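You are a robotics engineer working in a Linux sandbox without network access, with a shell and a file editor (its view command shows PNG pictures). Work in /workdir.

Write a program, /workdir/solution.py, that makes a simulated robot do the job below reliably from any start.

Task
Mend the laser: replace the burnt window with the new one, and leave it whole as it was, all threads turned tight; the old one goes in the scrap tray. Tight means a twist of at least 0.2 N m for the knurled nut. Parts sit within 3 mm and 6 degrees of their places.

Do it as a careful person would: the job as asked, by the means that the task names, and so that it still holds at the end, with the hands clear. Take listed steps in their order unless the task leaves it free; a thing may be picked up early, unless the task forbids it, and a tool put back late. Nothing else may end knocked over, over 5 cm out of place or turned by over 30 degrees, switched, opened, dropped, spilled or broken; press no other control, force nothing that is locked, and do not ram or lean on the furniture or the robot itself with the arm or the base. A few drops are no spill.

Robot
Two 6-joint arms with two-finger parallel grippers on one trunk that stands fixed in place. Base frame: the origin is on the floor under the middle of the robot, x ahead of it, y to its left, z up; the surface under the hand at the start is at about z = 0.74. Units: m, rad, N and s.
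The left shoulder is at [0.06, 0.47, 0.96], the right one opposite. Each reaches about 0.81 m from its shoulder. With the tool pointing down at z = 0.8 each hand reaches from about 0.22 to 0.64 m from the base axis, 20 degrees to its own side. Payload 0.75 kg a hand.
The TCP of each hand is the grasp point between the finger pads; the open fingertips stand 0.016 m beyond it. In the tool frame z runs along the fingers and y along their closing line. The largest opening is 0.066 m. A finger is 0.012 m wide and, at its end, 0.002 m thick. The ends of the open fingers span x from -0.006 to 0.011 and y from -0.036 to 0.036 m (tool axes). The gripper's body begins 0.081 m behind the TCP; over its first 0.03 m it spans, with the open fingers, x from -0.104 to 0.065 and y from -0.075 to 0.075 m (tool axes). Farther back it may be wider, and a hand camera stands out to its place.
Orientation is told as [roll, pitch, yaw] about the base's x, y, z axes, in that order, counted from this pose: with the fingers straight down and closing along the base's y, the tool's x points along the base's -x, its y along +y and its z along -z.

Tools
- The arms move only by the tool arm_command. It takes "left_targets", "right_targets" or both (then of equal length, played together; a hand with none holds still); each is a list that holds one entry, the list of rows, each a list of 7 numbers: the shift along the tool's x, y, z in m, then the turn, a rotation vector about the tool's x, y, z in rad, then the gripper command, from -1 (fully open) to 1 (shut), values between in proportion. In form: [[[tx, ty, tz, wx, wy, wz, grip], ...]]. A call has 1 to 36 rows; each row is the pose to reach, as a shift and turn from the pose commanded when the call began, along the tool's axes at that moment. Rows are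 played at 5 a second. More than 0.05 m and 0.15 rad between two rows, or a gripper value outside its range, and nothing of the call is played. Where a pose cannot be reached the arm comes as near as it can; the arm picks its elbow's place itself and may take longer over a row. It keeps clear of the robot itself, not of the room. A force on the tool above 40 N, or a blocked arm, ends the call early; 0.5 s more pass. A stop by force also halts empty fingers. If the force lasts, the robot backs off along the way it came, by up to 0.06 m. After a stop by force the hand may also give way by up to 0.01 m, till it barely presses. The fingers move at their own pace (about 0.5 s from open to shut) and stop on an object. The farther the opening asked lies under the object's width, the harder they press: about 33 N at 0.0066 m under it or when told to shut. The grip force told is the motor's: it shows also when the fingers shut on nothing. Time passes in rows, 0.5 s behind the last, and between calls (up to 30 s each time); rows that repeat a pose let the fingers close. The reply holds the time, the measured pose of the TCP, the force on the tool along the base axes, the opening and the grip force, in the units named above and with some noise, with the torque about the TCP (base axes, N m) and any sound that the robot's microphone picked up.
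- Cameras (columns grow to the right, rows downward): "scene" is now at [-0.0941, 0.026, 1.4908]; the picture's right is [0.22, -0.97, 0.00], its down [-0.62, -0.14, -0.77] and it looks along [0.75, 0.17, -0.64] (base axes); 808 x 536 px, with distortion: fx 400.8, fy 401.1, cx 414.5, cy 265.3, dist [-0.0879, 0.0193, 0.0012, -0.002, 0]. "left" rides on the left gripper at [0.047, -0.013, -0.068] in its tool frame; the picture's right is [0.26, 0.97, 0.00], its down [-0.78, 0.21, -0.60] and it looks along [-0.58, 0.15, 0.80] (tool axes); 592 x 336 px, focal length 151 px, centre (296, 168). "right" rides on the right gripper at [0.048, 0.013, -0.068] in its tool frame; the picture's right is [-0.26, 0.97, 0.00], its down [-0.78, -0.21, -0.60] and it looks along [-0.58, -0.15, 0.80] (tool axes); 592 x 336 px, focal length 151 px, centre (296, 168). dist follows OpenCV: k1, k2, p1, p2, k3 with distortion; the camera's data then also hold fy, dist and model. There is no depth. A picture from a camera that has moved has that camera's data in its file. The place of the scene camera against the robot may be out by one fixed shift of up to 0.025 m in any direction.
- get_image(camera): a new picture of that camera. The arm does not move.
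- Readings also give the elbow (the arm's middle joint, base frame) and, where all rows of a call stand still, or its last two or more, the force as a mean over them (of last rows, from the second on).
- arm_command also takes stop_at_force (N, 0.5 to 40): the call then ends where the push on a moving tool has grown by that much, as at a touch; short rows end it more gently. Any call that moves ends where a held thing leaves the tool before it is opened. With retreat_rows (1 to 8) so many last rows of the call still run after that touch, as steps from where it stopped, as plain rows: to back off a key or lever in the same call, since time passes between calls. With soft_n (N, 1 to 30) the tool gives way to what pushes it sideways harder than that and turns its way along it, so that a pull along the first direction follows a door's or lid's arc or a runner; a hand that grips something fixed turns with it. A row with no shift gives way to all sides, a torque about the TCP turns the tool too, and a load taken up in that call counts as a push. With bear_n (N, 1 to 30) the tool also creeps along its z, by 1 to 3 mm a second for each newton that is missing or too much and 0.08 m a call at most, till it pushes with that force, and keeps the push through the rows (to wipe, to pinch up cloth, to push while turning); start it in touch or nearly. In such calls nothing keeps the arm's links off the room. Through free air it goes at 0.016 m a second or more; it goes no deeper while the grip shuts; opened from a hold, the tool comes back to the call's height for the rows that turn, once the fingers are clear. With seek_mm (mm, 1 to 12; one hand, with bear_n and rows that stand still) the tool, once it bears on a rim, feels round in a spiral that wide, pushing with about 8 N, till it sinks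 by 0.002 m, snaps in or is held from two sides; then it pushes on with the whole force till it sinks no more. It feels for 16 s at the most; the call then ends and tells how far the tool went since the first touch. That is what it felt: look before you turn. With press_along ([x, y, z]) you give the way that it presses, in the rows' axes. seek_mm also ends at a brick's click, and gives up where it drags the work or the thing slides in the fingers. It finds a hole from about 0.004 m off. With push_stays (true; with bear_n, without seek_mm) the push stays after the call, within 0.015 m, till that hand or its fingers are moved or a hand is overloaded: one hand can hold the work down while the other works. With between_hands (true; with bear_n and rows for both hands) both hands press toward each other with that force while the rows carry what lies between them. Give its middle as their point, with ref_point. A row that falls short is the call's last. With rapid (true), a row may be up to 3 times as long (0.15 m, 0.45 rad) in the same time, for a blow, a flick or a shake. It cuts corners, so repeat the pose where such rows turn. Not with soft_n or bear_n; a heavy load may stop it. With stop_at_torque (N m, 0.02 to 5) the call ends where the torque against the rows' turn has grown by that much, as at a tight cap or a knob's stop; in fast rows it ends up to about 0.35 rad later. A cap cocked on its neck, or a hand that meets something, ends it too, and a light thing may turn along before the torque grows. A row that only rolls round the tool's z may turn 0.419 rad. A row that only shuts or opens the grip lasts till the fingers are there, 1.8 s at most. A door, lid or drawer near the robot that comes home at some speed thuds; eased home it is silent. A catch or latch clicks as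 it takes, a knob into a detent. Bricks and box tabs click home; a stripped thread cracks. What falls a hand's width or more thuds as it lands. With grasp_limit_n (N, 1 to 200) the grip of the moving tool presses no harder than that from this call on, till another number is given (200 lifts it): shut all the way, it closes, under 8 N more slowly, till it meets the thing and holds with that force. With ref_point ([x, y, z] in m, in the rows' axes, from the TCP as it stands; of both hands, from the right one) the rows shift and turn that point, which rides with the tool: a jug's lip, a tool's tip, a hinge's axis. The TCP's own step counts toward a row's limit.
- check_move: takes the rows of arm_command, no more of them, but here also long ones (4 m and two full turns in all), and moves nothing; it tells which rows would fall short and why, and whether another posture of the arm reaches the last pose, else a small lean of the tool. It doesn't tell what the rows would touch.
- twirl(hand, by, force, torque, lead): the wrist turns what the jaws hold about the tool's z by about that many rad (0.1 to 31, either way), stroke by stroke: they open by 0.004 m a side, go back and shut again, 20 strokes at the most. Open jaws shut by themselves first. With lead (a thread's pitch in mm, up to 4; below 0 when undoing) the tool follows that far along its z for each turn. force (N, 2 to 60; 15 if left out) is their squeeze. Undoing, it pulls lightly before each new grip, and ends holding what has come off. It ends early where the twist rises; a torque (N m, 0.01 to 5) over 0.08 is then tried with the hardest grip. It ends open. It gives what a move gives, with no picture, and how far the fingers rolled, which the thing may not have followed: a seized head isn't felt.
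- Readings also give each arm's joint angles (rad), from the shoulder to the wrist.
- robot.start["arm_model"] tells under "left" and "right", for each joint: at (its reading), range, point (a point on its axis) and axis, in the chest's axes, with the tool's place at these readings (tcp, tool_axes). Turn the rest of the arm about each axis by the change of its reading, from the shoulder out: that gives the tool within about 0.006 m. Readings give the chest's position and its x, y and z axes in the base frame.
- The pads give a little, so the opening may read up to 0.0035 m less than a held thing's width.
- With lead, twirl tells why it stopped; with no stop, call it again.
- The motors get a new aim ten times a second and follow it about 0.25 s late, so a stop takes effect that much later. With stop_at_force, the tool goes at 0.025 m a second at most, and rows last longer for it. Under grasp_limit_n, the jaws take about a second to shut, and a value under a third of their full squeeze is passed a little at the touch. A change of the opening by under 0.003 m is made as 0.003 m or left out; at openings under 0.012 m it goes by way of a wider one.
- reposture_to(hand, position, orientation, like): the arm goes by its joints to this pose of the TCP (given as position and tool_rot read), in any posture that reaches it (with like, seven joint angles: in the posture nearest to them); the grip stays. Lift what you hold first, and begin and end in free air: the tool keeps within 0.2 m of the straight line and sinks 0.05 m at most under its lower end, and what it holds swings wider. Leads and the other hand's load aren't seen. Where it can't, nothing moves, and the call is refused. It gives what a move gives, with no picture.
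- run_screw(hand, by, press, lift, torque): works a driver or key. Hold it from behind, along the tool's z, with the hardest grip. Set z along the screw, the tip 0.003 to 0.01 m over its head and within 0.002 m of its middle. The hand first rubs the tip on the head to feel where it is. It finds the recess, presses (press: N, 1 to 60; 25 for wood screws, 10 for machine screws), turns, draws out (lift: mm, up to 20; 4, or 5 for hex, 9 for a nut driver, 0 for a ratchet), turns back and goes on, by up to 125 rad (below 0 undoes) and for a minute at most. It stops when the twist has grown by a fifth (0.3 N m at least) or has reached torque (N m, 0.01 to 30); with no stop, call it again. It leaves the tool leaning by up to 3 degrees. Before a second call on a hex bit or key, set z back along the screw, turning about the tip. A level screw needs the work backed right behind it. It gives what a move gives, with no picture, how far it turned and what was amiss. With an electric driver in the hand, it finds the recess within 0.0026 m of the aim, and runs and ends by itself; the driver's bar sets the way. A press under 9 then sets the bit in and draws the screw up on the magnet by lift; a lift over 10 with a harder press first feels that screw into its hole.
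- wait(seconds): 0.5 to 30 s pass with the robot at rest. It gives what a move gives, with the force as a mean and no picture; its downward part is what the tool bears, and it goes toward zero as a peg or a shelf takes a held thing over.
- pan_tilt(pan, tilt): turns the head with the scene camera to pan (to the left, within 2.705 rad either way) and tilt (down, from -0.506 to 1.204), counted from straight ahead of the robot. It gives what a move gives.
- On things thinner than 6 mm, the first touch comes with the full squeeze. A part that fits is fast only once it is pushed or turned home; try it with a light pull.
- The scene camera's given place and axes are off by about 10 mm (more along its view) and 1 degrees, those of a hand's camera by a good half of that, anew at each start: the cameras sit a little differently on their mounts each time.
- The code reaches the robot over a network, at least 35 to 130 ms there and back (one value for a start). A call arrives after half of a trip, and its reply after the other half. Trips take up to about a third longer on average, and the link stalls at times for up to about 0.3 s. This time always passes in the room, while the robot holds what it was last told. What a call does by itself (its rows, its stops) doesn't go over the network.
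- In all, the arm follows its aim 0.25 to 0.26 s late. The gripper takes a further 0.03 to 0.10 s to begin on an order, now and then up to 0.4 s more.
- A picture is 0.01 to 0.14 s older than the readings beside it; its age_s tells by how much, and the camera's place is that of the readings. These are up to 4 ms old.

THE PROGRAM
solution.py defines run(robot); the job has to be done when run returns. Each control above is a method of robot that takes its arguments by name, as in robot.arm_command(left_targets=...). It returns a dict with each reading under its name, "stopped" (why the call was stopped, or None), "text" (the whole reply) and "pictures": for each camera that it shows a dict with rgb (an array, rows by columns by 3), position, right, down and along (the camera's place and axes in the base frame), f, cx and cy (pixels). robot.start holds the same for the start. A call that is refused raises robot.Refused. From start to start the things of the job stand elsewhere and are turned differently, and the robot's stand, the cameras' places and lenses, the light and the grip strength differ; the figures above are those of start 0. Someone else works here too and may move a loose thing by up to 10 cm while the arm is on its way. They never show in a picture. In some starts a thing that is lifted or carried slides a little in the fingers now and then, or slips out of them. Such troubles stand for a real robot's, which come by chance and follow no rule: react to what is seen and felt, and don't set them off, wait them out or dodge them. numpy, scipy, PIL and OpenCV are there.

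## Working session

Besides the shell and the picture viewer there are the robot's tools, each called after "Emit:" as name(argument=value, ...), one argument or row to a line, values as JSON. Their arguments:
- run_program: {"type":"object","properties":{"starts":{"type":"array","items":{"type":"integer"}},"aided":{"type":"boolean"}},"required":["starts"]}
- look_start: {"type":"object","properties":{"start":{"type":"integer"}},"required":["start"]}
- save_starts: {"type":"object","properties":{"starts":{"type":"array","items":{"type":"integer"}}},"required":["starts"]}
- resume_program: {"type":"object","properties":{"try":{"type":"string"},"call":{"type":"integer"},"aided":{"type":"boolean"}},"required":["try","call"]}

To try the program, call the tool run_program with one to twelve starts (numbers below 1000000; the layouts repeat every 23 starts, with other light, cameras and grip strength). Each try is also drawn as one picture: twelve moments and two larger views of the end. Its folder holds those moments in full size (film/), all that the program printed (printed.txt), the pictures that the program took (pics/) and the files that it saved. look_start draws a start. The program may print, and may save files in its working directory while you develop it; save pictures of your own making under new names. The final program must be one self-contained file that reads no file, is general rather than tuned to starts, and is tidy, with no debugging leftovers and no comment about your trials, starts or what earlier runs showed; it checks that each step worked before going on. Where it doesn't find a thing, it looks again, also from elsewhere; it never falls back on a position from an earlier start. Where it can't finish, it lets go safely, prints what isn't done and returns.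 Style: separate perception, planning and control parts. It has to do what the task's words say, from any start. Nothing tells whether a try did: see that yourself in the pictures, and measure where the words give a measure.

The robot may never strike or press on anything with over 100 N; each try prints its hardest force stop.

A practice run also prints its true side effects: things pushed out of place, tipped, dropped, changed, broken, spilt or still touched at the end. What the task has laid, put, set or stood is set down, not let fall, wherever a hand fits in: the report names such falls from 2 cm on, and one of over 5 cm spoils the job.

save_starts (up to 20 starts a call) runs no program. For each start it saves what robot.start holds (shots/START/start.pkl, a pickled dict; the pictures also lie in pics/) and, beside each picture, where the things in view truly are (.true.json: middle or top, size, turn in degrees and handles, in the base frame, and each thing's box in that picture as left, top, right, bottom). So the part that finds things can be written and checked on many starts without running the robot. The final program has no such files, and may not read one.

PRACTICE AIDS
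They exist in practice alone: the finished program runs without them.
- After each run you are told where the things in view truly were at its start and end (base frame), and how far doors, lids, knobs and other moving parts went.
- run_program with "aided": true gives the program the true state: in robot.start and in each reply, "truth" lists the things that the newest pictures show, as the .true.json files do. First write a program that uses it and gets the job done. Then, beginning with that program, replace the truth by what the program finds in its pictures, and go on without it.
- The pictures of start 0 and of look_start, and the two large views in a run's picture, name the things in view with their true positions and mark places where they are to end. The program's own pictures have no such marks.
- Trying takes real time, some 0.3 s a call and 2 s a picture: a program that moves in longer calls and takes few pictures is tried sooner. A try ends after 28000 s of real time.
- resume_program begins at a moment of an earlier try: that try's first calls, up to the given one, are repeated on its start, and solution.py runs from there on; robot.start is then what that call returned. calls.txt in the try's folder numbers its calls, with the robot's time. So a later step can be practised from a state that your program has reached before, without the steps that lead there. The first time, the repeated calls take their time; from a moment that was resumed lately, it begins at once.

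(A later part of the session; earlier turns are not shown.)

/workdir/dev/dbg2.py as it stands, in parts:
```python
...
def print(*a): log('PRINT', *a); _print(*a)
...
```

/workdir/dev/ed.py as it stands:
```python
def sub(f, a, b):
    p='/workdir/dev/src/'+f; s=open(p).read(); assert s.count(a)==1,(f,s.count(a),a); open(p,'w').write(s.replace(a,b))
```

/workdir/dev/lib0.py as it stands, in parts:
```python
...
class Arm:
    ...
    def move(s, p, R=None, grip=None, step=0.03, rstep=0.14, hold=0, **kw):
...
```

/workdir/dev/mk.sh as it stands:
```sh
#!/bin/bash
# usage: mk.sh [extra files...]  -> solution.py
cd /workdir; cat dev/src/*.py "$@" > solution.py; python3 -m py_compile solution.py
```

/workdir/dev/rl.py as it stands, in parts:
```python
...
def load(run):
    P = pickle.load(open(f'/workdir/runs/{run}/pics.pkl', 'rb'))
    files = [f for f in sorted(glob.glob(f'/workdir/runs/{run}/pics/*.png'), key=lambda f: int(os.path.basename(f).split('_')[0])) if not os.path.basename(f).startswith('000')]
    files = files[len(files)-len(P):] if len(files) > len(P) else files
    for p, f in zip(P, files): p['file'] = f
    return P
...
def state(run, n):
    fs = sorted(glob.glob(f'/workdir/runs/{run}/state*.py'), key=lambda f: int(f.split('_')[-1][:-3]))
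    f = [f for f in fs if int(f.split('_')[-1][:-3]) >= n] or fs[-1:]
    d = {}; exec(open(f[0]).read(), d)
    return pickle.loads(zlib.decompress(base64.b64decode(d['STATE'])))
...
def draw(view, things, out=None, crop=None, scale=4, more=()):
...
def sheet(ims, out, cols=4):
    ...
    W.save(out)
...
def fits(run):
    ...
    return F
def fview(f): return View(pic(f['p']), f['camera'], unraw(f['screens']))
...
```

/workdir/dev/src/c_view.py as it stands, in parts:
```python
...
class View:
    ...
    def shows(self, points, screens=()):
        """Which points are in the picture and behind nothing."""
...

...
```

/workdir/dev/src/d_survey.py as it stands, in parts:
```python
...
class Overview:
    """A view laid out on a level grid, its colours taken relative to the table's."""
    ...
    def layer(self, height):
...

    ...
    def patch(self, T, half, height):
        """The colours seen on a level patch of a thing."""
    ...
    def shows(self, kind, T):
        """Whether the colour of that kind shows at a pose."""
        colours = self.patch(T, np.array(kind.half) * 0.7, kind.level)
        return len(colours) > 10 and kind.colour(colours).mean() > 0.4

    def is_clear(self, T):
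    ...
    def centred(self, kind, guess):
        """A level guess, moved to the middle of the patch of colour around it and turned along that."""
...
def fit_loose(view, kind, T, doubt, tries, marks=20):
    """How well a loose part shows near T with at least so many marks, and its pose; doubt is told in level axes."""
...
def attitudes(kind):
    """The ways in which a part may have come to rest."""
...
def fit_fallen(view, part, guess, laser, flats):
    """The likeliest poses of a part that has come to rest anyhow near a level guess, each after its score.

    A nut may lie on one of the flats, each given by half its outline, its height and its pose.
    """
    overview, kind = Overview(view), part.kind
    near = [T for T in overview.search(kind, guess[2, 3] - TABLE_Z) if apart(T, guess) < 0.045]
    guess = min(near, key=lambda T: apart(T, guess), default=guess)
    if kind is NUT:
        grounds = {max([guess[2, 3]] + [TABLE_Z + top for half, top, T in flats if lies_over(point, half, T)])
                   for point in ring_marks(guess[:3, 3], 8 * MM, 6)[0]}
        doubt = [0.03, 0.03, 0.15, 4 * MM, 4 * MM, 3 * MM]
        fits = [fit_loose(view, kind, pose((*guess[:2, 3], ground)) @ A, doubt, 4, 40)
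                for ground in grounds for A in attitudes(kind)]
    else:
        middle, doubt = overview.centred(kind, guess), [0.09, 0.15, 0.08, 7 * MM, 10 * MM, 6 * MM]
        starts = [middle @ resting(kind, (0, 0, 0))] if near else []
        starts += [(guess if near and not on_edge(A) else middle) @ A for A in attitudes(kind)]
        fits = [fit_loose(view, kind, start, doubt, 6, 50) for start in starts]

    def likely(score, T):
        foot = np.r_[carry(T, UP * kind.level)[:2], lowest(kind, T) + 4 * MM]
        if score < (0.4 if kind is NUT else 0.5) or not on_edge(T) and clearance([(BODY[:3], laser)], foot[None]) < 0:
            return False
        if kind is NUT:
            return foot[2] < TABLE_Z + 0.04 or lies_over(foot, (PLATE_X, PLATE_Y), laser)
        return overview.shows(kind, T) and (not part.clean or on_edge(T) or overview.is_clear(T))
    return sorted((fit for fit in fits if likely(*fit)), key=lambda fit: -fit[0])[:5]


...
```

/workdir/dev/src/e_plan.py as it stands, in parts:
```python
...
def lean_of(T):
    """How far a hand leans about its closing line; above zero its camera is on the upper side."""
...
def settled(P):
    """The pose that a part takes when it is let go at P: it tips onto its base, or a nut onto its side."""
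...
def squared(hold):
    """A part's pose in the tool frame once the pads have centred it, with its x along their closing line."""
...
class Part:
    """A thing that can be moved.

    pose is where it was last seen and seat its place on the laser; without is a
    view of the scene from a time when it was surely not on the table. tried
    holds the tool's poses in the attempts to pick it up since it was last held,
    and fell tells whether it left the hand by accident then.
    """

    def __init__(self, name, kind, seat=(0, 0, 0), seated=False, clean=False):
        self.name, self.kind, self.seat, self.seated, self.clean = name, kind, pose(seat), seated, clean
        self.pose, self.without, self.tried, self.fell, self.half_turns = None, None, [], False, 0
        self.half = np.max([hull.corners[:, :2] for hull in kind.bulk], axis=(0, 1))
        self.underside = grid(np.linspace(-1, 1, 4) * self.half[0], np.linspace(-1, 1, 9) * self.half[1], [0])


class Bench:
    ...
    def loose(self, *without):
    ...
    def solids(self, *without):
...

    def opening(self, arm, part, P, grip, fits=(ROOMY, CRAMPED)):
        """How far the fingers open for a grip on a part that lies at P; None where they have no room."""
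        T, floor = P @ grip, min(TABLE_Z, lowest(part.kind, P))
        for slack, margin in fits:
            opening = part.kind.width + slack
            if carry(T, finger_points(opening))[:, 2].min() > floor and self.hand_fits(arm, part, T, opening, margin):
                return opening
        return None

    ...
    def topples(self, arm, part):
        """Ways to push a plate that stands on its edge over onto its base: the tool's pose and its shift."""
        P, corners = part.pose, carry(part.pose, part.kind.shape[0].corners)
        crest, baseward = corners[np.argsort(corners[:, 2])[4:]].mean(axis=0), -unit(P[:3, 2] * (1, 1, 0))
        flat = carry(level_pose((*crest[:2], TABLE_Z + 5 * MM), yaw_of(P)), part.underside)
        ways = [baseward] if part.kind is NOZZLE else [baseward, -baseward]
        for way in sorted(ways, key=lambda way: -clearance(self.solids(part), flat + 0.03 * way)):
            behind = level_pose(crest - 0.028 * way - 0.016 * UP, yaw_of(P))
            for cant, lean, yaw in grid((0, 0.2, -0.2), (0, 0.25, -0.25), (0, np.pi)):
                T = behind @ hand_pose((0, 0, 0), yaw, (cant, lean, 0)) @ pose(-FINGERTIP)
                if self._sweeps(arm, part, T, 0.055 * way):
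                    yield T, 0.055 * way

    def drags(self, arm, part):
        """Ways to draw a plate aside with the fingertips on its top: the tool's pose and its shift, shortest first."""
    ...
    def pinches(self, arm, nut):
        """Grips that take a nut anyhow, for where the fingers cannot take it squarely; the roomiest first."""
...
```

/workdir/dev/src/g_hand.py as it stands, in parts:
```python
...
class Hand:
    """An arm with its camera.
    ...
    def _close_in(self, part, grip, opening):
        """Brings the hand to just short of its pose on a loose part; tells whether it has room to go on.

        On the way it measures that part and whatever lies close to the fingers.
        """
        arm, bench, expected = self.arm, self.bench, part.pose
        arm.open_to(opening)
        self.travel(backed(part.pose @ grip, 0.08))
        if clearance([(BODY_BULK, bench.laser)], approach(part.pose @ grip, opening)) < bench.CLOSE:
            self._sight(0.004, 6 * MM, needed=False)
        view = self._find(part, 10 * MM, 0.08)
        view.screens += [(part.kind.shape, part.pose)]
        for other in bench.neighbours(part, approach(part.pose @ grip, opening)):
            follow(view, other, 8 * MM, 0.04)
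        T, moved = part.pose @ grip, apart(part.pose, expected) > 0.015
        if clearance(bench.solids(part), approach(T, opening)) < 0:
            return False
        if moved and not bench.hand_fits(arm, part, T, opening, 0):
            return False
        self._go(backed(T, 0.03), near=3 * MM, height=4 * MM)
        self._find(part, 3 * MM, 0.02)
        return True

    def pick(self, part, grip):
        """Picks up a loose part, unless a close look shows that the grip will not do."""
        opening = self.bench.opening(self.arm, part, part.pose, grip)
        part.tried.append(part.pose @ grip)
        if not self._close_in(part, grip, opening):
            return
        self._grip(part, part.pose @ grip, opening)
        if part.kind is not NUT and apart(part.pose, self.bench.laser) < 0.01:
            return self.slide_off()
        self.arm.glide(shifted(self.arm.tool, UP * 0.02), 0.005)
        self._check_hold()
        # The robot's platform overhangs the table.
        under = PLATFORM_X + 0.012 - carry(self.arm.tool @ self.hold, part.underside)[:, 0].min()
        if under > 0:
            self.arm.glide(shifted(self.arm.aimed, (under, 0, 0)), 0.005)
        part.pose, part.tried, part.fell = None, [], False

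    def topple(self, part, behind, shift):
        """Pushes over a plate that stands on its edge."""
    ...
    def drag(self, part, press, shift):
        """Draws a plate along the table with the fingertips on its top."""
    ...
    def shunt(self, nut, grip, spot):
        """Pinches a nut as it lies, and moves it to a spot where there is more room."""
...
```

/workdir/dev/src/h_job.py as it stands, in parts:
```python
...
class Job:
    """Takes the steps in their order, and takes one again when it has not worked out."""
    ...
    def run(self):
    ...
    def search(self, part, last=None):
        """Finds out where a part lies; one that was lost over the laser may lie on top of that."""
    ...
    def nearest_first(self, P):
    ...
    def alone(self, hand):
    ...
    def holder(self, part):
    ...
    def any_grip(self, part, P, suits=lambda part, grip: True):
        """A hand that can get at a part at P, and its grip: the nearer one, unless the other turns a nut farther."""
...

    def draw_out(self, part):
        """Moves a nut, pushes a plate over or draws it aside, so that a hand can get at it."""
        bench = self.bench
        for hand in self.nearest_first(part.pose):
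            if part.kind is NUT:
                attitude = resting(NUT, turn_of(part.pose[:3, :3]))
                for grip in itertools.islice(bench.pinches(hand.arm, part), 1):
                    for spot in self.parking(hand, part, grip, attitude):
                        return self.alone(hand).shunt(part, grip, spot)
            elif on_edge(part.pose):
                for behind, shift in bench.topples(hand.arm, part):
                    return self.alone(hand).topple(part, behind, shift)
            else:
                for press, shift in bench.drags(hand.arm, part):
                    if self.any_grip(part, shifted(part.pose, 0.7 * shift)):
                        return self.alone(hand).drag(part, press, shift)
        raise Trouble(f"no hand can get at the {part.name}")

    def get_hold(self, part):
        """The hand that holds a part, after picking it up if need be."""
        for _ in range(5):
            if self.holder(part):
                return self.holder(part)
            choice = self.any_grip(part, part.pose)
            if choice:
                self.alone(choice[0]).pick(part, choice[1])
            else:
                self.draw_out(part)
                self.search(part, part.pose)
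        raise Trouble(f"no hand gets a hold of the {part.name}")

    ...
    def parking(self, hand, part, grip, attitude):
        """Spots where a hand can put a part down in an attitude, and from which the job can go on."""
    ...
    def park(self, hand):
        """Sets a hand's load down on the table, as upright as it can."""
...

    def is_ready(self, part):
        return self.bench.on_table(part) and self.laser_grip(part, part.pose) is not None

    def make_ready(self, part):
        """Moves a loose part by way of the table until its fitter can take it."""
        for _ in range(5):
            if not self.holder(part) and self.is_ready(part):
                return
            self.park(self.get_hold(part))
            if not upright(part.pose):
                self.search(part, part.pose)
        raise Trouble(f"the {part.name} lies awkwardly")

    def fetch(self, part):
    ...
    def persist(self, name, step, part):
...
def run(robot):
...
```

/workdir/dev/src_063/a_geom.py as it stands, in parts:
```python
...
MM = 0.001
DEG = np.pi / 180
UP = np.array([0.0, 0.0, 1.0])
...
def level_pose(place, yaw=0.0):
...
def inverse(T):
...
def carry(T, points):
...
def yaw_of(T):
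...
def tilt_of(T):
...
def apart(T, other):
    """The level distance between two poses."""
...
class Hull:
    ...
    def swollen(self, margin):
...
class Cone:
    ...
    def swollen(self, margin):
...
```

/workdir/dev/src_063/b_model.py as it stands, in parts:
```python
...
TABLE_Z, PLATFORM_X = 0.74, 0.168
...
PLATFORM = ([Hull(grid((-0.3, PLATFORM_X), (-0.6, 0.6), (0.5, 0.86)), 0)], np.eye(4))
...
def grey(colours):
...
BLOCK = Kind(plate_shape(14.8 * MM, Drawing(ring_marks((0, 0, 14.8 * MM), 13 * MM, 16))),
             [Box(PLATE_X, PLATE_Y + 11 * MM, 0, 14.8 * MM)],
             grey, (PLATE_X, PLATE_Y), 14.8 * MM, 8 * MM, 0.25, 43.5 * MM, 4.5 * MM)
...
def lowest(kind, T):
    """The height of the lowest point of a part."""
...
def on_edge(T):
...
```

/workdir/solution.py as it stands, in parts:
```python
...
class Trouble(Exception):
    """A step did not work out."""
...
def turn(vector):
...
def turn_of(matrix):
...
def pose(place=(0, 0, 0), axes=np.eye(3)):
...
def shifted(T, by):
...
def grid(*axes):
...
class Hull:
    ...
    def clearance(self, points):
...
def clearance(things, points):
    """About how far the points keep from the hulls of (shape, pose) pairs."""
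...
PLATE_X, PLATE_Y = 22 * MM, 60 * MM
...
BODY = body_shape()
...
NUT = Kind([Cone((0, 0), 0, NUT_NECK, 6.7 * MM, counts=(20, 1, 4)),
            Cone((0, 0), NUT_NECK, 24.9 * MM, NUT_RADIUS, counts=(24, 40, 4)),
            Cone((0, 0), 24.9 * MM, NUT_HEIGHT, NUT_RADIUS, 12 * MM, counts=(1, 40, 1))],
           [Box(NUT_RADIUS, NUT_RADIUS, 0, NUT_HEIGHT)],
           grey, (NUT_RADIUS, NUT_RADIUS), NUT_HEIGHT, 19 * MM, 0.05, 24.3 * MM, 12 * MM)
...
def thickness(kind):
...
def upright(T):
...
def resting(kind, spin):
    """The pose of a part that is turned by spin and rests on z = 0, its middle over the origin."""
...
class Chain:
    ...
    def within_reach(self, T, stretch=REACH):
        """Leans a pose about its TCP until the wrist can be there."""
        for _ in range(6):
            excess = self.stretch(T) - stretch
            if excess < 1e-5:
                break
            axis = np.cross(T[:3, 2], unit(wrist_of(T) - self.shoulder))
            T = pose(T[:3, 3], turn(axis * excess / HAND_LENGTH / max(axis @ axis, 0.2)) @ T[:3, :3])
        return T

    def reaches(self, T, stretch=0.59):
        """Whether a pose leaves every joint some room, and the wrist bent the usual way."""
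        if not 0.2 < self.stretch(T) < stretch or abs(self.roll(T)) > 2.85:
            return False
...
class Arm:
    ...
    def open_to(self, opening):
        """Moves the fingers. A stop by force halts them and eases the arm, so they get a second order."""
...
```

View /tmp/a.png

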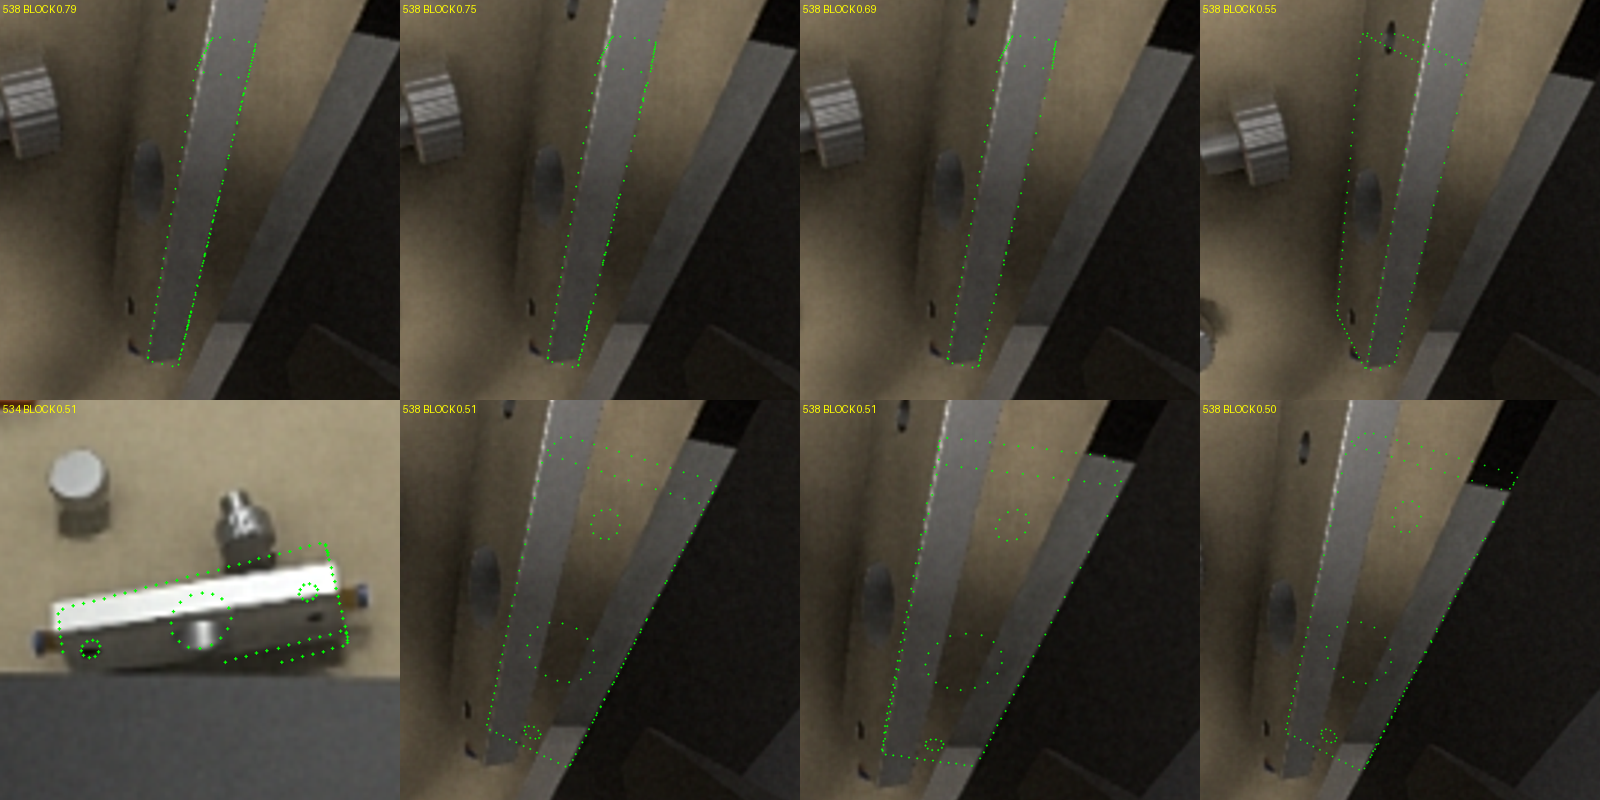

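```bash
cd /workdir; cat > /tmp/v.py <<'EOF'
exec(open('/workdir/dev/rl.py').read())
F=fits('067_start451')
f=[f for f in F if f['n']==538][0]
view=fview(f)
ov=Overview(view)
guess=level_pose((0.243,0.159,TABLE_Z),25*DEG)
near=[T for T in ov.search(BLOCK,0) if apart(T,guess)<0.045]
print('near',[(T[:3,3]*1000,yaw_of(T)/DEG) for T in near])
mid=ov.centred(BLOCK,guess); print('mid',mid[:3,3]*1000,yaw_of(mid)/DEG)
doubt=[0.09,0.15,0.08,7*MM,10*MM,6*MM]
out=[]
for name,g in (('true',level_pose((0.2315,0.1575,TABLE_Z),10*DEG)),('guess',guess),('scene',level_pose((0.2348,0.155,TABLE_Z),17*DEG))):
  for A in attitudes(BLOCK):
    if on_edge(A):
        s,T=fit_loose(view,BLOCK,g@A,doubt,6,50)
        print(name,round(s,2),carry(T,UP*0.0074)*1000,round(tilt_of(T)/DEG),round((lowest(BLOCK,T)-TABLE_Z)*1000,1),ov.shows(BLOCK,T))
        out.append(draw(view,[(BLOCK.shape,T)],crop='auto'))
sheet(out[:8],'/tmp/a.png')
col,seen=ov.layer(0.018)
m=(grey(col)*seen*255).astype(np.uint8)
Image.fromarray(m[:80,200:300]).resize((800,640),Image.NEAREST).save('/tmp/b.png')
EOF
python3 /tmp/v.py
```

```text
near []
mid [201.27 169.7  740.  ] -160.86752341103863
true 0.71 [231.09 150.72 758.31] 91 -4.3 False
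true 0.32 [220.24 149.8  755.22] 67 -11.3 True
true 0.71 [231.08 150.7  758.4 ] 91 -4.3 False
true 0.69 [231.15 150.68 758.38] 89 -4.4 False
guess 0.71 [231.34 150.71 758.84] 91 -4.4 False
guess 0.73 [239.69 144.86 764.63] 61 -5.3 False
guess 0.7 [231.37 150.71 758.96] 91 -4.3 False
guess 0.68 [231.43 150.71 758.97] 89 -4.7 False
scene 0.71 [231.2  150.71 758.55] 91 -4.3 False
scene 0.59 [216.86 145.75 752.98] 61 -14.4 True
scene 0.71 [231.19 150.72 758.6 ] 91 -4.3 False
scene 0.69 [231.31 150.7  758.71] 89 -4.4 False
```

View /tmp/a.png

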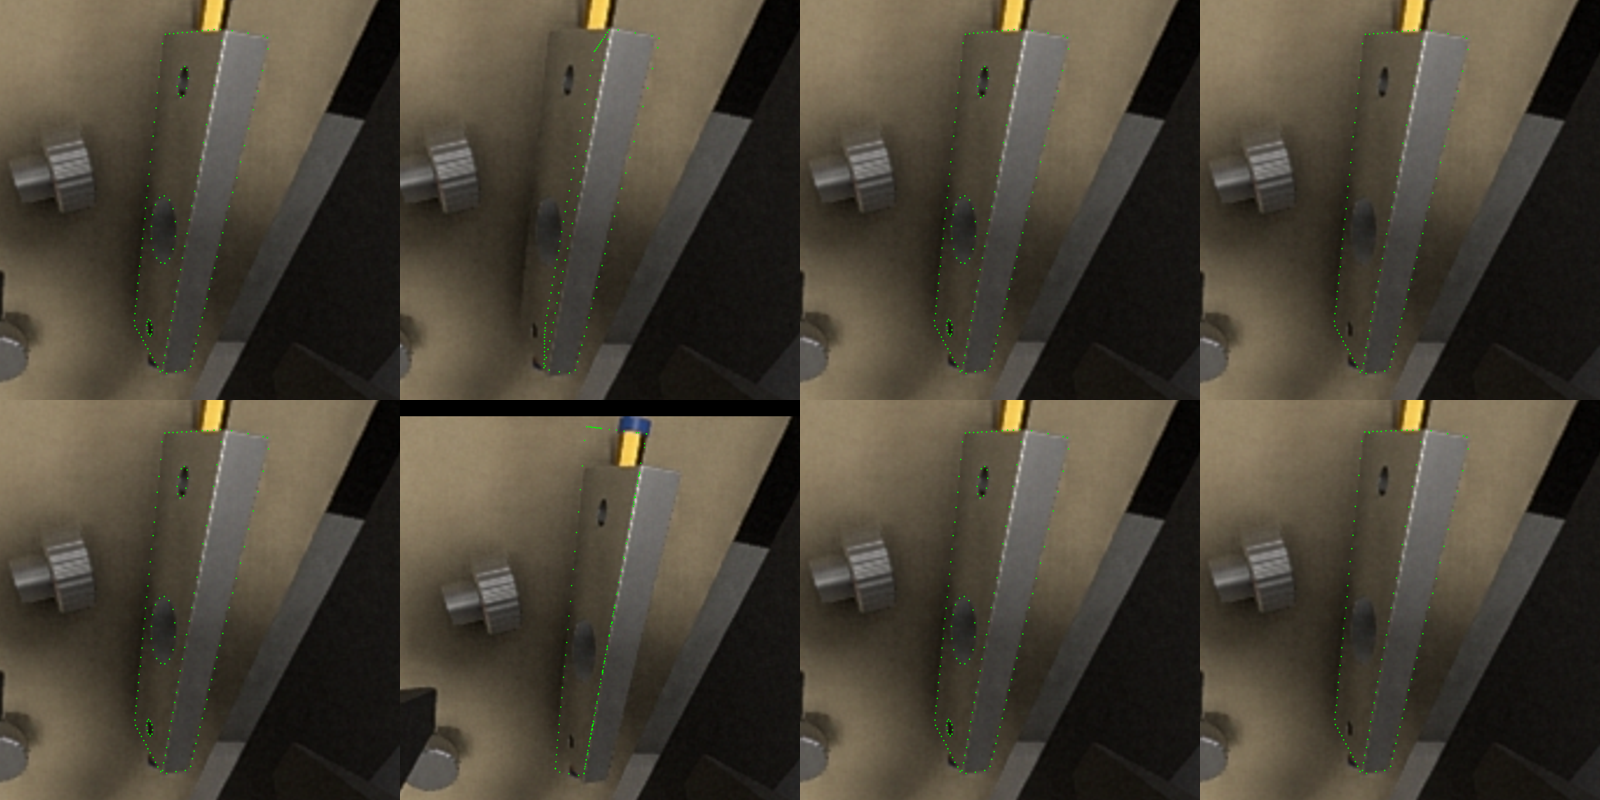

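```bash
cd /workdir; rm -rf dev/src_067; cp -r dev/src dev/src_067; cat > /tmp/e1.py <<'EOF'
exec(open('/workdir/dev/ed.py').read())
sub('d_survey.py', '''        """Whether the colour of that kind shows at a pose."""
        colours = self.patch(T, np.array(kind.half) * 0.7, kind.level)
        return len(colours) > 10 and kind.colour(colours).mean() > 0.4
''', '''        """Whether the colour of that kind shows at a pose. On its edge, a plate may show it on the crest alone."""
        patches = [self.patch(T, np.array(kind.half) * 0.7, kind.level)]
        if kind is not NUT and on_edge(T):
            middle = thickness(kind) / 2
            crest = pose((np.copysign(PLATE_X, T[2, 0]), 0, middle), turn((0, np.pi / 2, 0)))
            patches.append(self.patch(T @ crest, (0.5 * middle, 0.7 * PLATE_Y), 0))
        return any(len(colours) > 10 and kind.colour(colours).mean() > 0.4 for colours in patches)
''')
sub('d_survey.py', '''        starts += [(guess if near and not on_edge(A) else middle) @ A for A in attitudes(kind)]
''', '''        starts += [(guess if near and not on_edge(A) else middle) @ A for A in attitudes(kind)]
        starts += [guess @ A for A in attitudes(kind) if abs(A[2, 0]) > 0.99]
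''')
sub('d_survey.py', '''        foot = np.r_[carry(T, UP * kind.level)[:2], lowest(kind, T) + 4 * MM]
        if score < (0.4 if kind is NUT else 0.5) or not on_edge(T) and clearance([(BODY[:3], laser)], foot[None]) < 0:
            return False
''', '''        foot = np.r_[carry(T, UP * kind.level)[:2], lowest(kind, T) + 4 * MM]
        sunk = foot[2] < TABLE_Z - 10 * MM or not on_edge(T) and clearance([(BODY[:3], laser)], foot[None]) < 0
        if sunk or score < (0.4 if kind is NUT else 0.5):
            return False
''')
sub('g_hand.py', '''        arm, bench, expected = self.arm, self.bench, part.pose
        arm.open_to(opening)
''', '''        arm, bench, expected = self.arm, self.bench, part.pose
        part.tried.append(part.pose @ grip)
        arm.open_to(opening)
''')
sub('g_hand.py', '''        part.tried.append(part.pose @ grip)
        if not self._close_in(part, grip, opening):''', '''        if not self._close_in(part, grip, opening):''')
sub('e_plan.py', '''    def opening(self, arm, part, P, grip, fits=(ROOMY, CRAMPED)):''', '''    def beside(self, part):
        """The other loose parts that may be in the way of a hand at a part, the nearest first."""
        outline = carry(part.pose, part.underside + UP * part.kind.level)
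        gaps = {other: clearance([(other.kind.bulk, other.pose)], outline) for other in self.loose(part, self.tray)}
        return sorted((other for other in gaps if gaps[other] < 0.05), key=gaps.get)

    def opening(self, arm, part, P, grip, fits=(ROOMY, CRAMPED)):''')
sub('e_plan.py', '''            for cant, lean, yaw in grid((0, 0.2, -0.2), (0, 0.25, -0.25), (0, np.pi)):''',
'''            for lean, cant, yaw in grid((0, 0.25, -0.25, 0.5, -0.5), (0, 0.2, -0.2), (0, np.pi)):''')
sub('e_plan.py', '''holds the tool's poses in the attempts to pick it up since it was last held,''', '''holds the tool's poses in the attempts to get at it since it was last held,''')
sub('h_job.py', '''        """Moves a nut, pushes a plate over or draws it aside, so that a hand can get at it."""
        bench = self.bench
        for hand in self.nearest_first(part.pose):
            if part.kind is NUT:
                attitude = resting(NUT, turn_of(part.pose[:3, :3]))
                for grip in itertools.islice(bench.pinches(hand.arm, part), 1):
                    for spot in self.parking(hand, part, grip, attitude):
                        return self.alone(hand).shunt(part, grip, spot)
            elif on_edge(part.pose):
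                for behind, shift in bench.topples(hand.arm, part):
                    return self.alone(hand).topple(part, behind, shift)
            else:
                for press, shift in bench.drags(hand.arm, part):
                    if self.any_grip(part, shifted(part.pose, 0.7 * shift)):
                        return self.alone(hand).drag(part, press, shift)
        raise Trouble(f"no hand can get at the {part.name}")
''', '''        """Moves a nut, pushes a plate over or draws it aside, so that a hand can get at it; False if none can."""
        for hand, move, *plan in self.ways_out(part):
            move(self.alone(hand), part, *plan)
            self.search(part, part.pose)
            return True
        return False

    def make_room(self, part):
        """Puts a neighbour of a part elsewhere; False if there is none that can be moved."""
        for other in self.bench.beside(part):
            if self.any_grip(other, other.pose) or next(self.ways_out(other), None):
                self.persist(f"move the {other.name} out of the way", self.move, other)
                return True
        return False
''')
sub('h_job.py', '''    def draw_out(self, part):
''', '''    def ways_out(self, part):
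        """Ways to get a part out of a tight place: a hand, its move and the plan for that."""
        bench = self.bench
        for hand in self.nearest_first(part.pose):
            if part.kind is NUT:
                attitude = resting(NUT, turn_of(part.pose[:3, :3]))
                for grip in itertools.islice(bench.pinches(hand.arm, part), 1):
                    yield from ((hand, Hand.shunt, grip, spot) for spot in self.parking(hand, part, grip, attitude))
            elif on_edge(part.pose):
                yield from ((hand, Hand.topple, *plan) for plan in bench.topples(hand.arm, part))
            else:
                for press, shift in bench.drags(hand.arm, part):
                    if self.any_grip(part, shifted(part.pose, 0.7 * shift)):
                        yield hand, Hand.drag, press, shift

    def draw_out(self, part):
''')
sub('h_job.py', '''        for _ in range(5):
            if self.holder(part):
                return self.holder(part)
            choice = self.any_grip(part, part.pose)
            if choice:
                self.alone(choice[0]).pick(part, choice[1])
            else:
                self.draw_out(part)
                self.search(part, part.pose)
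        raise''', '''        for _ in range(6):
            if self.holder(part):
                return self.holder(part)
            choice, remedies = self.any_grip(part, part.pose), [self.draw_out, self.make_room]
            if part.kind is not NUT and on_edge(part.pose):
                remedies.reverse()  # It needs room to fall.
            if choice:
                self.alone(choice[0]).pick(part, choice[1])
            elif not any(remedy(part) for remedy in remedies):
                raise Trouble(f"no hand can get at the {part.name}")
        raise''')
sub('h_job.py', '''    def is_ready(self, part):''', '''    def move(self, part):
        """Takes a loose part to a spot with room around it."""
        self.park(self.get_hold(part))
        if not upright(part.pose):
            self.search(part, part.pose)

    def is_ready(self, part):''')
sub('h_job.py', '''                return
            self.park(self.get_hold(part))
            if not upright(part.pose):
                self.search(part, part.pose)
''', '''                return
            self.move(part)
''')
EOF
python3 /tmp/e1.py; dev/mk.sh; awk 'length>120' solution.py; sed -n 1,40p dev/t_plan.py; sed -n '/^def _restore/,$p' dev/dbg2.py
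```

```text
import sys; sys.path.insert(0,'/workdir')
from solution import *
import pickle, time
np.set_printoptions(precision=0, suppress=True, linewidth=200)
class R:
    def __init__(s,L):
        s.start=pickle.load(open(f'/workdir/shots/{L}/start.pkl','rb')); s.d=pickle.load(open(f'/workdir/surv/{L}.pkl','rb'))
    def get_image(s,camera): return dict(pictures=dict(scene=s.d['pic']))
    def pan_tilt(s,**k): pass
rng=np.random.default_rng(int(sys.argv[1]) if len(sys.argv)>1 else 0)
D=lambda T: f'{T[:2,3]*1000}{yaw_of(T)/DEG:.0f}'
for L in (map(int,sys.argv[2].split(",")) if len(sys.argv)>2 else range(23)):
    t=time.time(); r=R(L); j=Job(r); b=j.bench
    tr={t['name']:t for t in r.d['truth'] if 'centre' in t}
    b.place_laser(j.scout.find_laser(b.laser_things(), b.nozzle.seat))
    sh=pose((*(np.array(tr['copper nozzle']['centre'][:2])-b.laser[:2,3]),0)); b.place_laser(sh@b.laser); j.scout.error=sh@j.scout.error
    for h in j.hands: h.arm.twist=turn(rng.normal(size=3)*2.3*DEG); h.rest=lambda: None
    j.views=lambda *a: iter([]); j.inspect=lambda p,g: (print('INSPECT',p.name,D(g)), g)[1]
    s=f'{L}'
    for p in (b.tray,b.new):
        j.search(p); s+=f' e{(p.pose[:2,3]-tr[p.name]["centre"][:2])*1000}' if p.name in tr else ''
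    def lay(h):
        def f(spot): h.load.pose=spot; h.load=None
        return f
    for h in j.hands: h.lay=lay(h)
    for h in j.hands: h.drag=lambda p,T,sh: print('DRAG')
    try:
        def pick(h):
            def f(p,g):
                global s
                h.load=p; h.hold=inverse(g); s+=f' | {h.arm.side[0]} {D(p.pose)} lean{(g[:3,:3].T@-UP)[:2]*100} al{g[1,3]*1000:.0f}'; p.pose=None
            return f
        for h in j.hands: h.pick=pick(h)
        j.lay_ready(b.new); j.survey(); s+=' >'
        for p in (*b.nuts,b.nozzle,b.block):
            h=j.fitter(p); h.load=p; h.hold=inverse((hand_pose(UP*NUT_PADS,0)@FROM_PADS) if p.kind is NUT else plate_grip(p.kind,h.sign)); p.seated=False; p.pose=None
            j.park(h); s+=f' {h.arm.side[0]}{D(p.pose)}'
        b.burnt.seated=False; b.burnt.pose=b.tray.pose
        j.fetch(b.new)
    except Trouble as e: s+=f' TROUBLE {e}'
def _restore(job):
    import zlib, base64
    s = pickle.loads(zlib.decompress(base64.b64decode(STATE))); b = job.bench
    b.laser = s['laser']; b.bare = np.unpackbits(s['bare'])[:190*420].reshape(190, 420).astype(bool); job.scout.error = s['error']
    for p, v in zip(b.parts, s['parts']): p.pose, p.seated, p.half_turns = v
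    for h, (m, d) in zip(job.hands, s['hands']): h.eye.mount = m; h.arm.__dict__.update(d); h.error_at_studs = s.get('studs', [0, 0])[h.sign < 0] or (h.arm.twist, h.arm.offset)
    job.steps[:] = job.steps[-s['steps']:]
    for h, (i, hold) in zip(job.hands, s.get('loads', ())): h.load, h.hold = i and b.parts[i], hold
    for p, w in zip(b.parts, s.get('without', ())):
        if w: v = job.scout.view(); p.without = View(dict(rgb=cv2.imdecode(np.frombuffer(w, np.uint8), 1), f=v.focal[0], fy=v.focal[1], cx=v.centre[0]+.5, cy=v.centre[1]+.5, dist=v.warp), v.camera)
    if s.get('failed'):
        name, step, part = job.steps[0]; first = [1]
        def again(part):
            if first: first.pop(); raise Trouble('resumed')
            return step(part)
        job.steps[0] = (name, again, part)
_recover = Job.recover
def _r2(job, part):
    h = job.hands[0]
    with suppress(Trouble): h.arm._play([h.arm.order], [h.arm.grip])
    _dump(job, True); log(f'-- RECOVER state{len(job.steps):02d}_{SPY[0].n}')
    return _recover(job, part)
Job.recover = _r2
JOB = []
_persist = Job.persist
def _p2(job, name, step, part):
    h = job.hands[0]; h.arm._play([h.arm.order], [h.arm.grip])
    _dump(job); log(f'== STEP {job.steps[0][0]} t={SPY[0].last["time_s"]:.0f} real={time.time()-T0:.0f}')
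    return _persist(job, name, step, part)
Job.persist = _p2
T0 = time.time()
if 'STATE' in globals(): Job.prepare = _restore
_print = print
def print(*a): log('PRINT', *a); _print(*a)
def run(robot):
    SPY.append(Spy(robot))
    JOB.append(Job(SPY[0]))
    try: (MAIN if 'MAIN' in globals() else Job.run)(JOB[0])
    except Exception:
        import traceback; t = traceback.format_exc(); log(t); _print('CRASH', t[-300:])
    log(f'== END real={time.time()-T0:.0f}')
```

```bash
cd /workdir; cat > dev/t_room.py <<'EOF'
exec(open('/workdir/dev/rl.py').read())
import time
class R:
    Refused=KeyError
    def __init__(s,L): s.start=pickle.load(open(f'/workdir/shots/{L}/start.pkl','rb'))
def job_at(run,n):
    s=state(run,n); j=Job(R(int(run.split('start')[1])%23)); b=j.bench
    b.laser=s['laser']; b.bare=np.unpackbits(s['bare'])[:190*420].reshape(190,420).astype(bool)
    for p,v in zip(b.parts,s['parts']): p.pose,p.seated,p.half_turns=v
    for h,(m,d) in zip(j.hands,s['hands']): h.eye.mount=m; h.arm.__dict__.update(d); h.rest=lambda:None
    D=lambda T:f'{(T[:3,3]*1000).round()} yaw {yaw_of(T)/DEG:.0f} tilt {tilt_of(T)/DEG:.0f}'
    def pick(h,p,g): print('  pick',h.arm.side,p.name,D(p.pose),'lean',round(lean_of(p.pose@g),2)); h.load,h.hold,p.pose=p,squared(inverse(g)),None
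    def lay(h,spot): print('  lay',h.load.name,D(spot)); h.load.pose=settled(spot); h.load=None
    def drag(h,p,T,sh): print('  drag',h.arm.side,p.name,sh*1000); p.pose=shifted(p.pose,0.85*sh)
    def shunt(h,p,g,spot): print('  shunt',h.arm.side,p.name,D(spot)); p.pose=spot
    def topple(h,p,T,sh): print('  topple',h.arm.side,p.name,sh*1000,'lean',round(lean_of(T),2),'cant',round(T[2,1],2)); p.pose=level_pose((*(p.pose[:3,3]+sh*0.6)[:2],TABLE_Z),yaw_of(p.pose))
    Hand.pick,Hand.lay,Hand.drag,Hand.shunt,Hand.topple=pick,lay,drag,shunt,topple
    j.search=lambda *a:None; j.recover=lambda p:None
    return j,b
if __name__=='__main__':
    j,b=job_at('067_start453',393); t=time.time(); j.make_ready(b.nozzle); print('ok',time.time()-t)
    j,b=job_at('067_start451',420); t=time.time()
    f=[f for f in fits('067_start451') if f['n']==538][0]
    found=fit_fallen(fview(f),b.block,level_pose((0.243,0.159,TABLE_Z),25*DEG),b.laser,[])
    for s,T in found: print(round(s,2),carry(T,UP*0.0074)*1000,round(tilt_of(T)/DEG))
    b.block.pose=found[0][1]; j.make_ready(b.block); print('ok',time.time()-t)
EOF
python3 dev/t_room.py
```

```text
  pick left new window [300. -11. 740.] yaw -5 tilt 0 lean 0.25
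  lay new window [330. 340. 740.] yaw 0 tilt 0
  drag left nozzle [39.83  3.7   0.  ]
  pick left nozzle [281.   6. 740.] yaw 5 tilt 0 lean 0.25
  lay nozzle [560. 420. 740.] yaw 45 tilt 0
ok 3.845592975616455
0.7 [231.37 150.71 758.96] 91
0.68 [231.43 150.71 758.97] 89
0.51 [202.61 160.3  763.56] 31
0.5 [203.14 154.57 765.6 ] 52
  pick left left nut [293. 146. 753.] yaw -67 tilt 89 lean -0.0
  lay left nut [370.  77. 746.] yaw 0 tilt 65
  pick right new window [300. -28. 738.] yaw 1 tilt 1 lean 0.25
  lay new window [390. -90. 740.] yaw 0 tilt 0
  topple left air jet block [-54.1   -9.88   0.  ] lean 0.5 cant 0.0Traceback (most recent call last):
  File "/workdir/dev/t_room.py", line 26, in <module>
    b.block.pose=found[0][1]; j.make_ready(b.block); print('ok',time.time()-t)
                              ~~~~~~~~~~~~^^^^^^^^^
  File "<string>", line 2394, in make_ready
  File "<string>", line 2382, in move
  File "<string>", line 2345, in get_hold
Trouble: no hand can get at the air jet block
```

```bash
cd /workdir; cat > /tmp/e2.py <<'EOF'
exec(open('/workdir/dev/ed.py').read())
sub('e_plan.py', '''        for way in sorted(ways, key=lambda way: -clearance(self.solids(part), flat + 0.03 * way)):
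''', '''        others = self.solids(part) + swollen([PLATFORM], 0.04)
        for way in sorted(ways, key=lambda way: -clearance(others, flat + 0.03 * way)):
''')
EOF
python3 /tmp/e2.py; python3 dev/t_room.py
```

```text
  pick left new window [300. -11. 740.] yaw -5 tilt 0 lean 0.25
  lay new window [330. 340. 740.] yaw 0 tilt 0
  drag left nozzle [39.83  3.7   0.  ]
  pick left nozzle [281.   6. 740.] yaw 5 tilt 0 lean 0.25
  lay nozzle [560. 420. 740.] yaw 45 tilt 0
ok 4.041633129119873
0.7 [231.37 150.71 758.96] 91
0.68 [231.43 150.71 758.97] 89
0.51 [202.61 160.3  763.56] 31
0.5 [203.14 154.57 765.6 ] 52
  pick left left nut [293. 146. 753.] yaw -67 tilt 89 lean -0.0
  lay left nut [370.  77. 746.] yaw 0 tilt 65
  pick right new window [300. -28. 738.] yaw 1 tilt 1 lean 0.25
  lay new window [390. -90. 740.] yaw 0 tilt 0
  topple left air jet block [54.1   9.88 -0.  ] lean 0.5 cant 0.0
  pick left air jet block [257. 155. 740.] yaw 9 tilt 0 lean 0.25
  lay air jet block [510. 240. 740.] yaw 90 tilt 0
ok 3.1388890743255615
```

```bash
cd /workdir; dev/mk.sh dev/dbg.py runs/067_start451/state08_333.py dev/dbg2.py; sed -n 331,334p runs/067_start451/calls.txt
```

```text
331 629.9 s arm_command
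332 633.4 s arm_command
333 634.2 s arm_command
334 635.6 s arm_command
```

Emit:
resume_program(
  try="067_start451",
  call=333,
)

```text
start 451: the program ran to its end; ended at 2968 s after 1021 calls; force stops 0; side effects: none; picture: runs/068_start451/film.png
truly, at the start (base frame, m): new window middle [0.549, -0.061, 0.749], turned -98.0 degrees; air jet block middle [0.493, 0.11, 0.84], turned -90.0 degrees; copper nozzle middle [0.493, 0.11, 0.865], turned -90.0 degrees; knurled nut middle [0.493, 0.158, 0.868], turned -90.0 degrees; knurled nut middle [0.493, 0.062, 0.868], turned -90.0 degrees; burnt window middle [0.493, 0.11, 0.826], turned -90.0 degrees; scrap tray top [0.498, 0.38, 0.744], turned -90.0 degrees; clean pad middle [0.488, -0.13, 0.742], turned -92.0 degrees
truly, at the end (base frame, m): new window middle [0.494, 0.109, 0.826], turned -90.0 degrees; air jet block middle [0.494, 0.109, 0.84], turned -90.0 degrees; copper nozzle middle [0.494, 0.11, 0.865], turned -90.0 degrees; knurled nut middle [0.493, 0.158, 0.868], turned 110.0 degrees; knurled nut middle [0.493, 0.062, 0.868], turned 84.0 degrees; burnt window middle [0.499, 0.382, 0.75], turned -90.0 degrees; scrap tray top [0.498, 0.38, 0.744], turned -90.0 degrees; scrap tray middle [0.498, 0.38, 0.755], turned -90.0 degrees
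Could not yet take off the air jet block: resumed.
Could not yet take off the air jet block: the air jet block is not where it was.
Could not yet screw the left nut tight: the left nut is not where it was.
The left nut is tight at 0.50 N m.
The right nut is tight at 0.45 N m.
The laser is mended, and the burnt window lies in the scrap tray.
```

```bash
cd /workdir; cat dev/mk.sh; ls runs | tail -5; ls dev/src; wc -l dev/src/*.py
```

```text
#!/bin/bash
# usage: mk.sh [extra files...]  -> solution.py
cd /workdir; cat dev/src/*.py "$@" > solution.py; python3 -m py_compile solution.py
067_start457
067_start458
067_start459
067_start460
068_start451
a_geom.py
b_model.py
c_view.py
d_survey.py
e_chain.py
e_plan.py
f_arm.py
g_hand.py
h_job.py
   243 dev/src/a_geom.py
   165 dev/src/b_model.py
   210 dev/src/c_view.py
   290 dev/src/d_survey.py
   133 dev/src/e_chain.py
   357 dev/src/e_plan.py
   201 dev/src/f_arm.py
   564 dev/src/g_hand.py
   337 dev/src/h_job.py
  2500 total
```

```bash
cd /workdir; ls runs/067_start453/ | head -50
```

```text
calls.txt
film
film.png
fits.pkl
log.txt
pics
pics.pkl
printed.txt
solution.py
state09_275.py
state09_315.py
state09_369.py
state09_393.py
state09_421.py
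state09_449.py
state09_477.py
state09_505.py
state10_169.py
state11_76.py
state12_49.py
```

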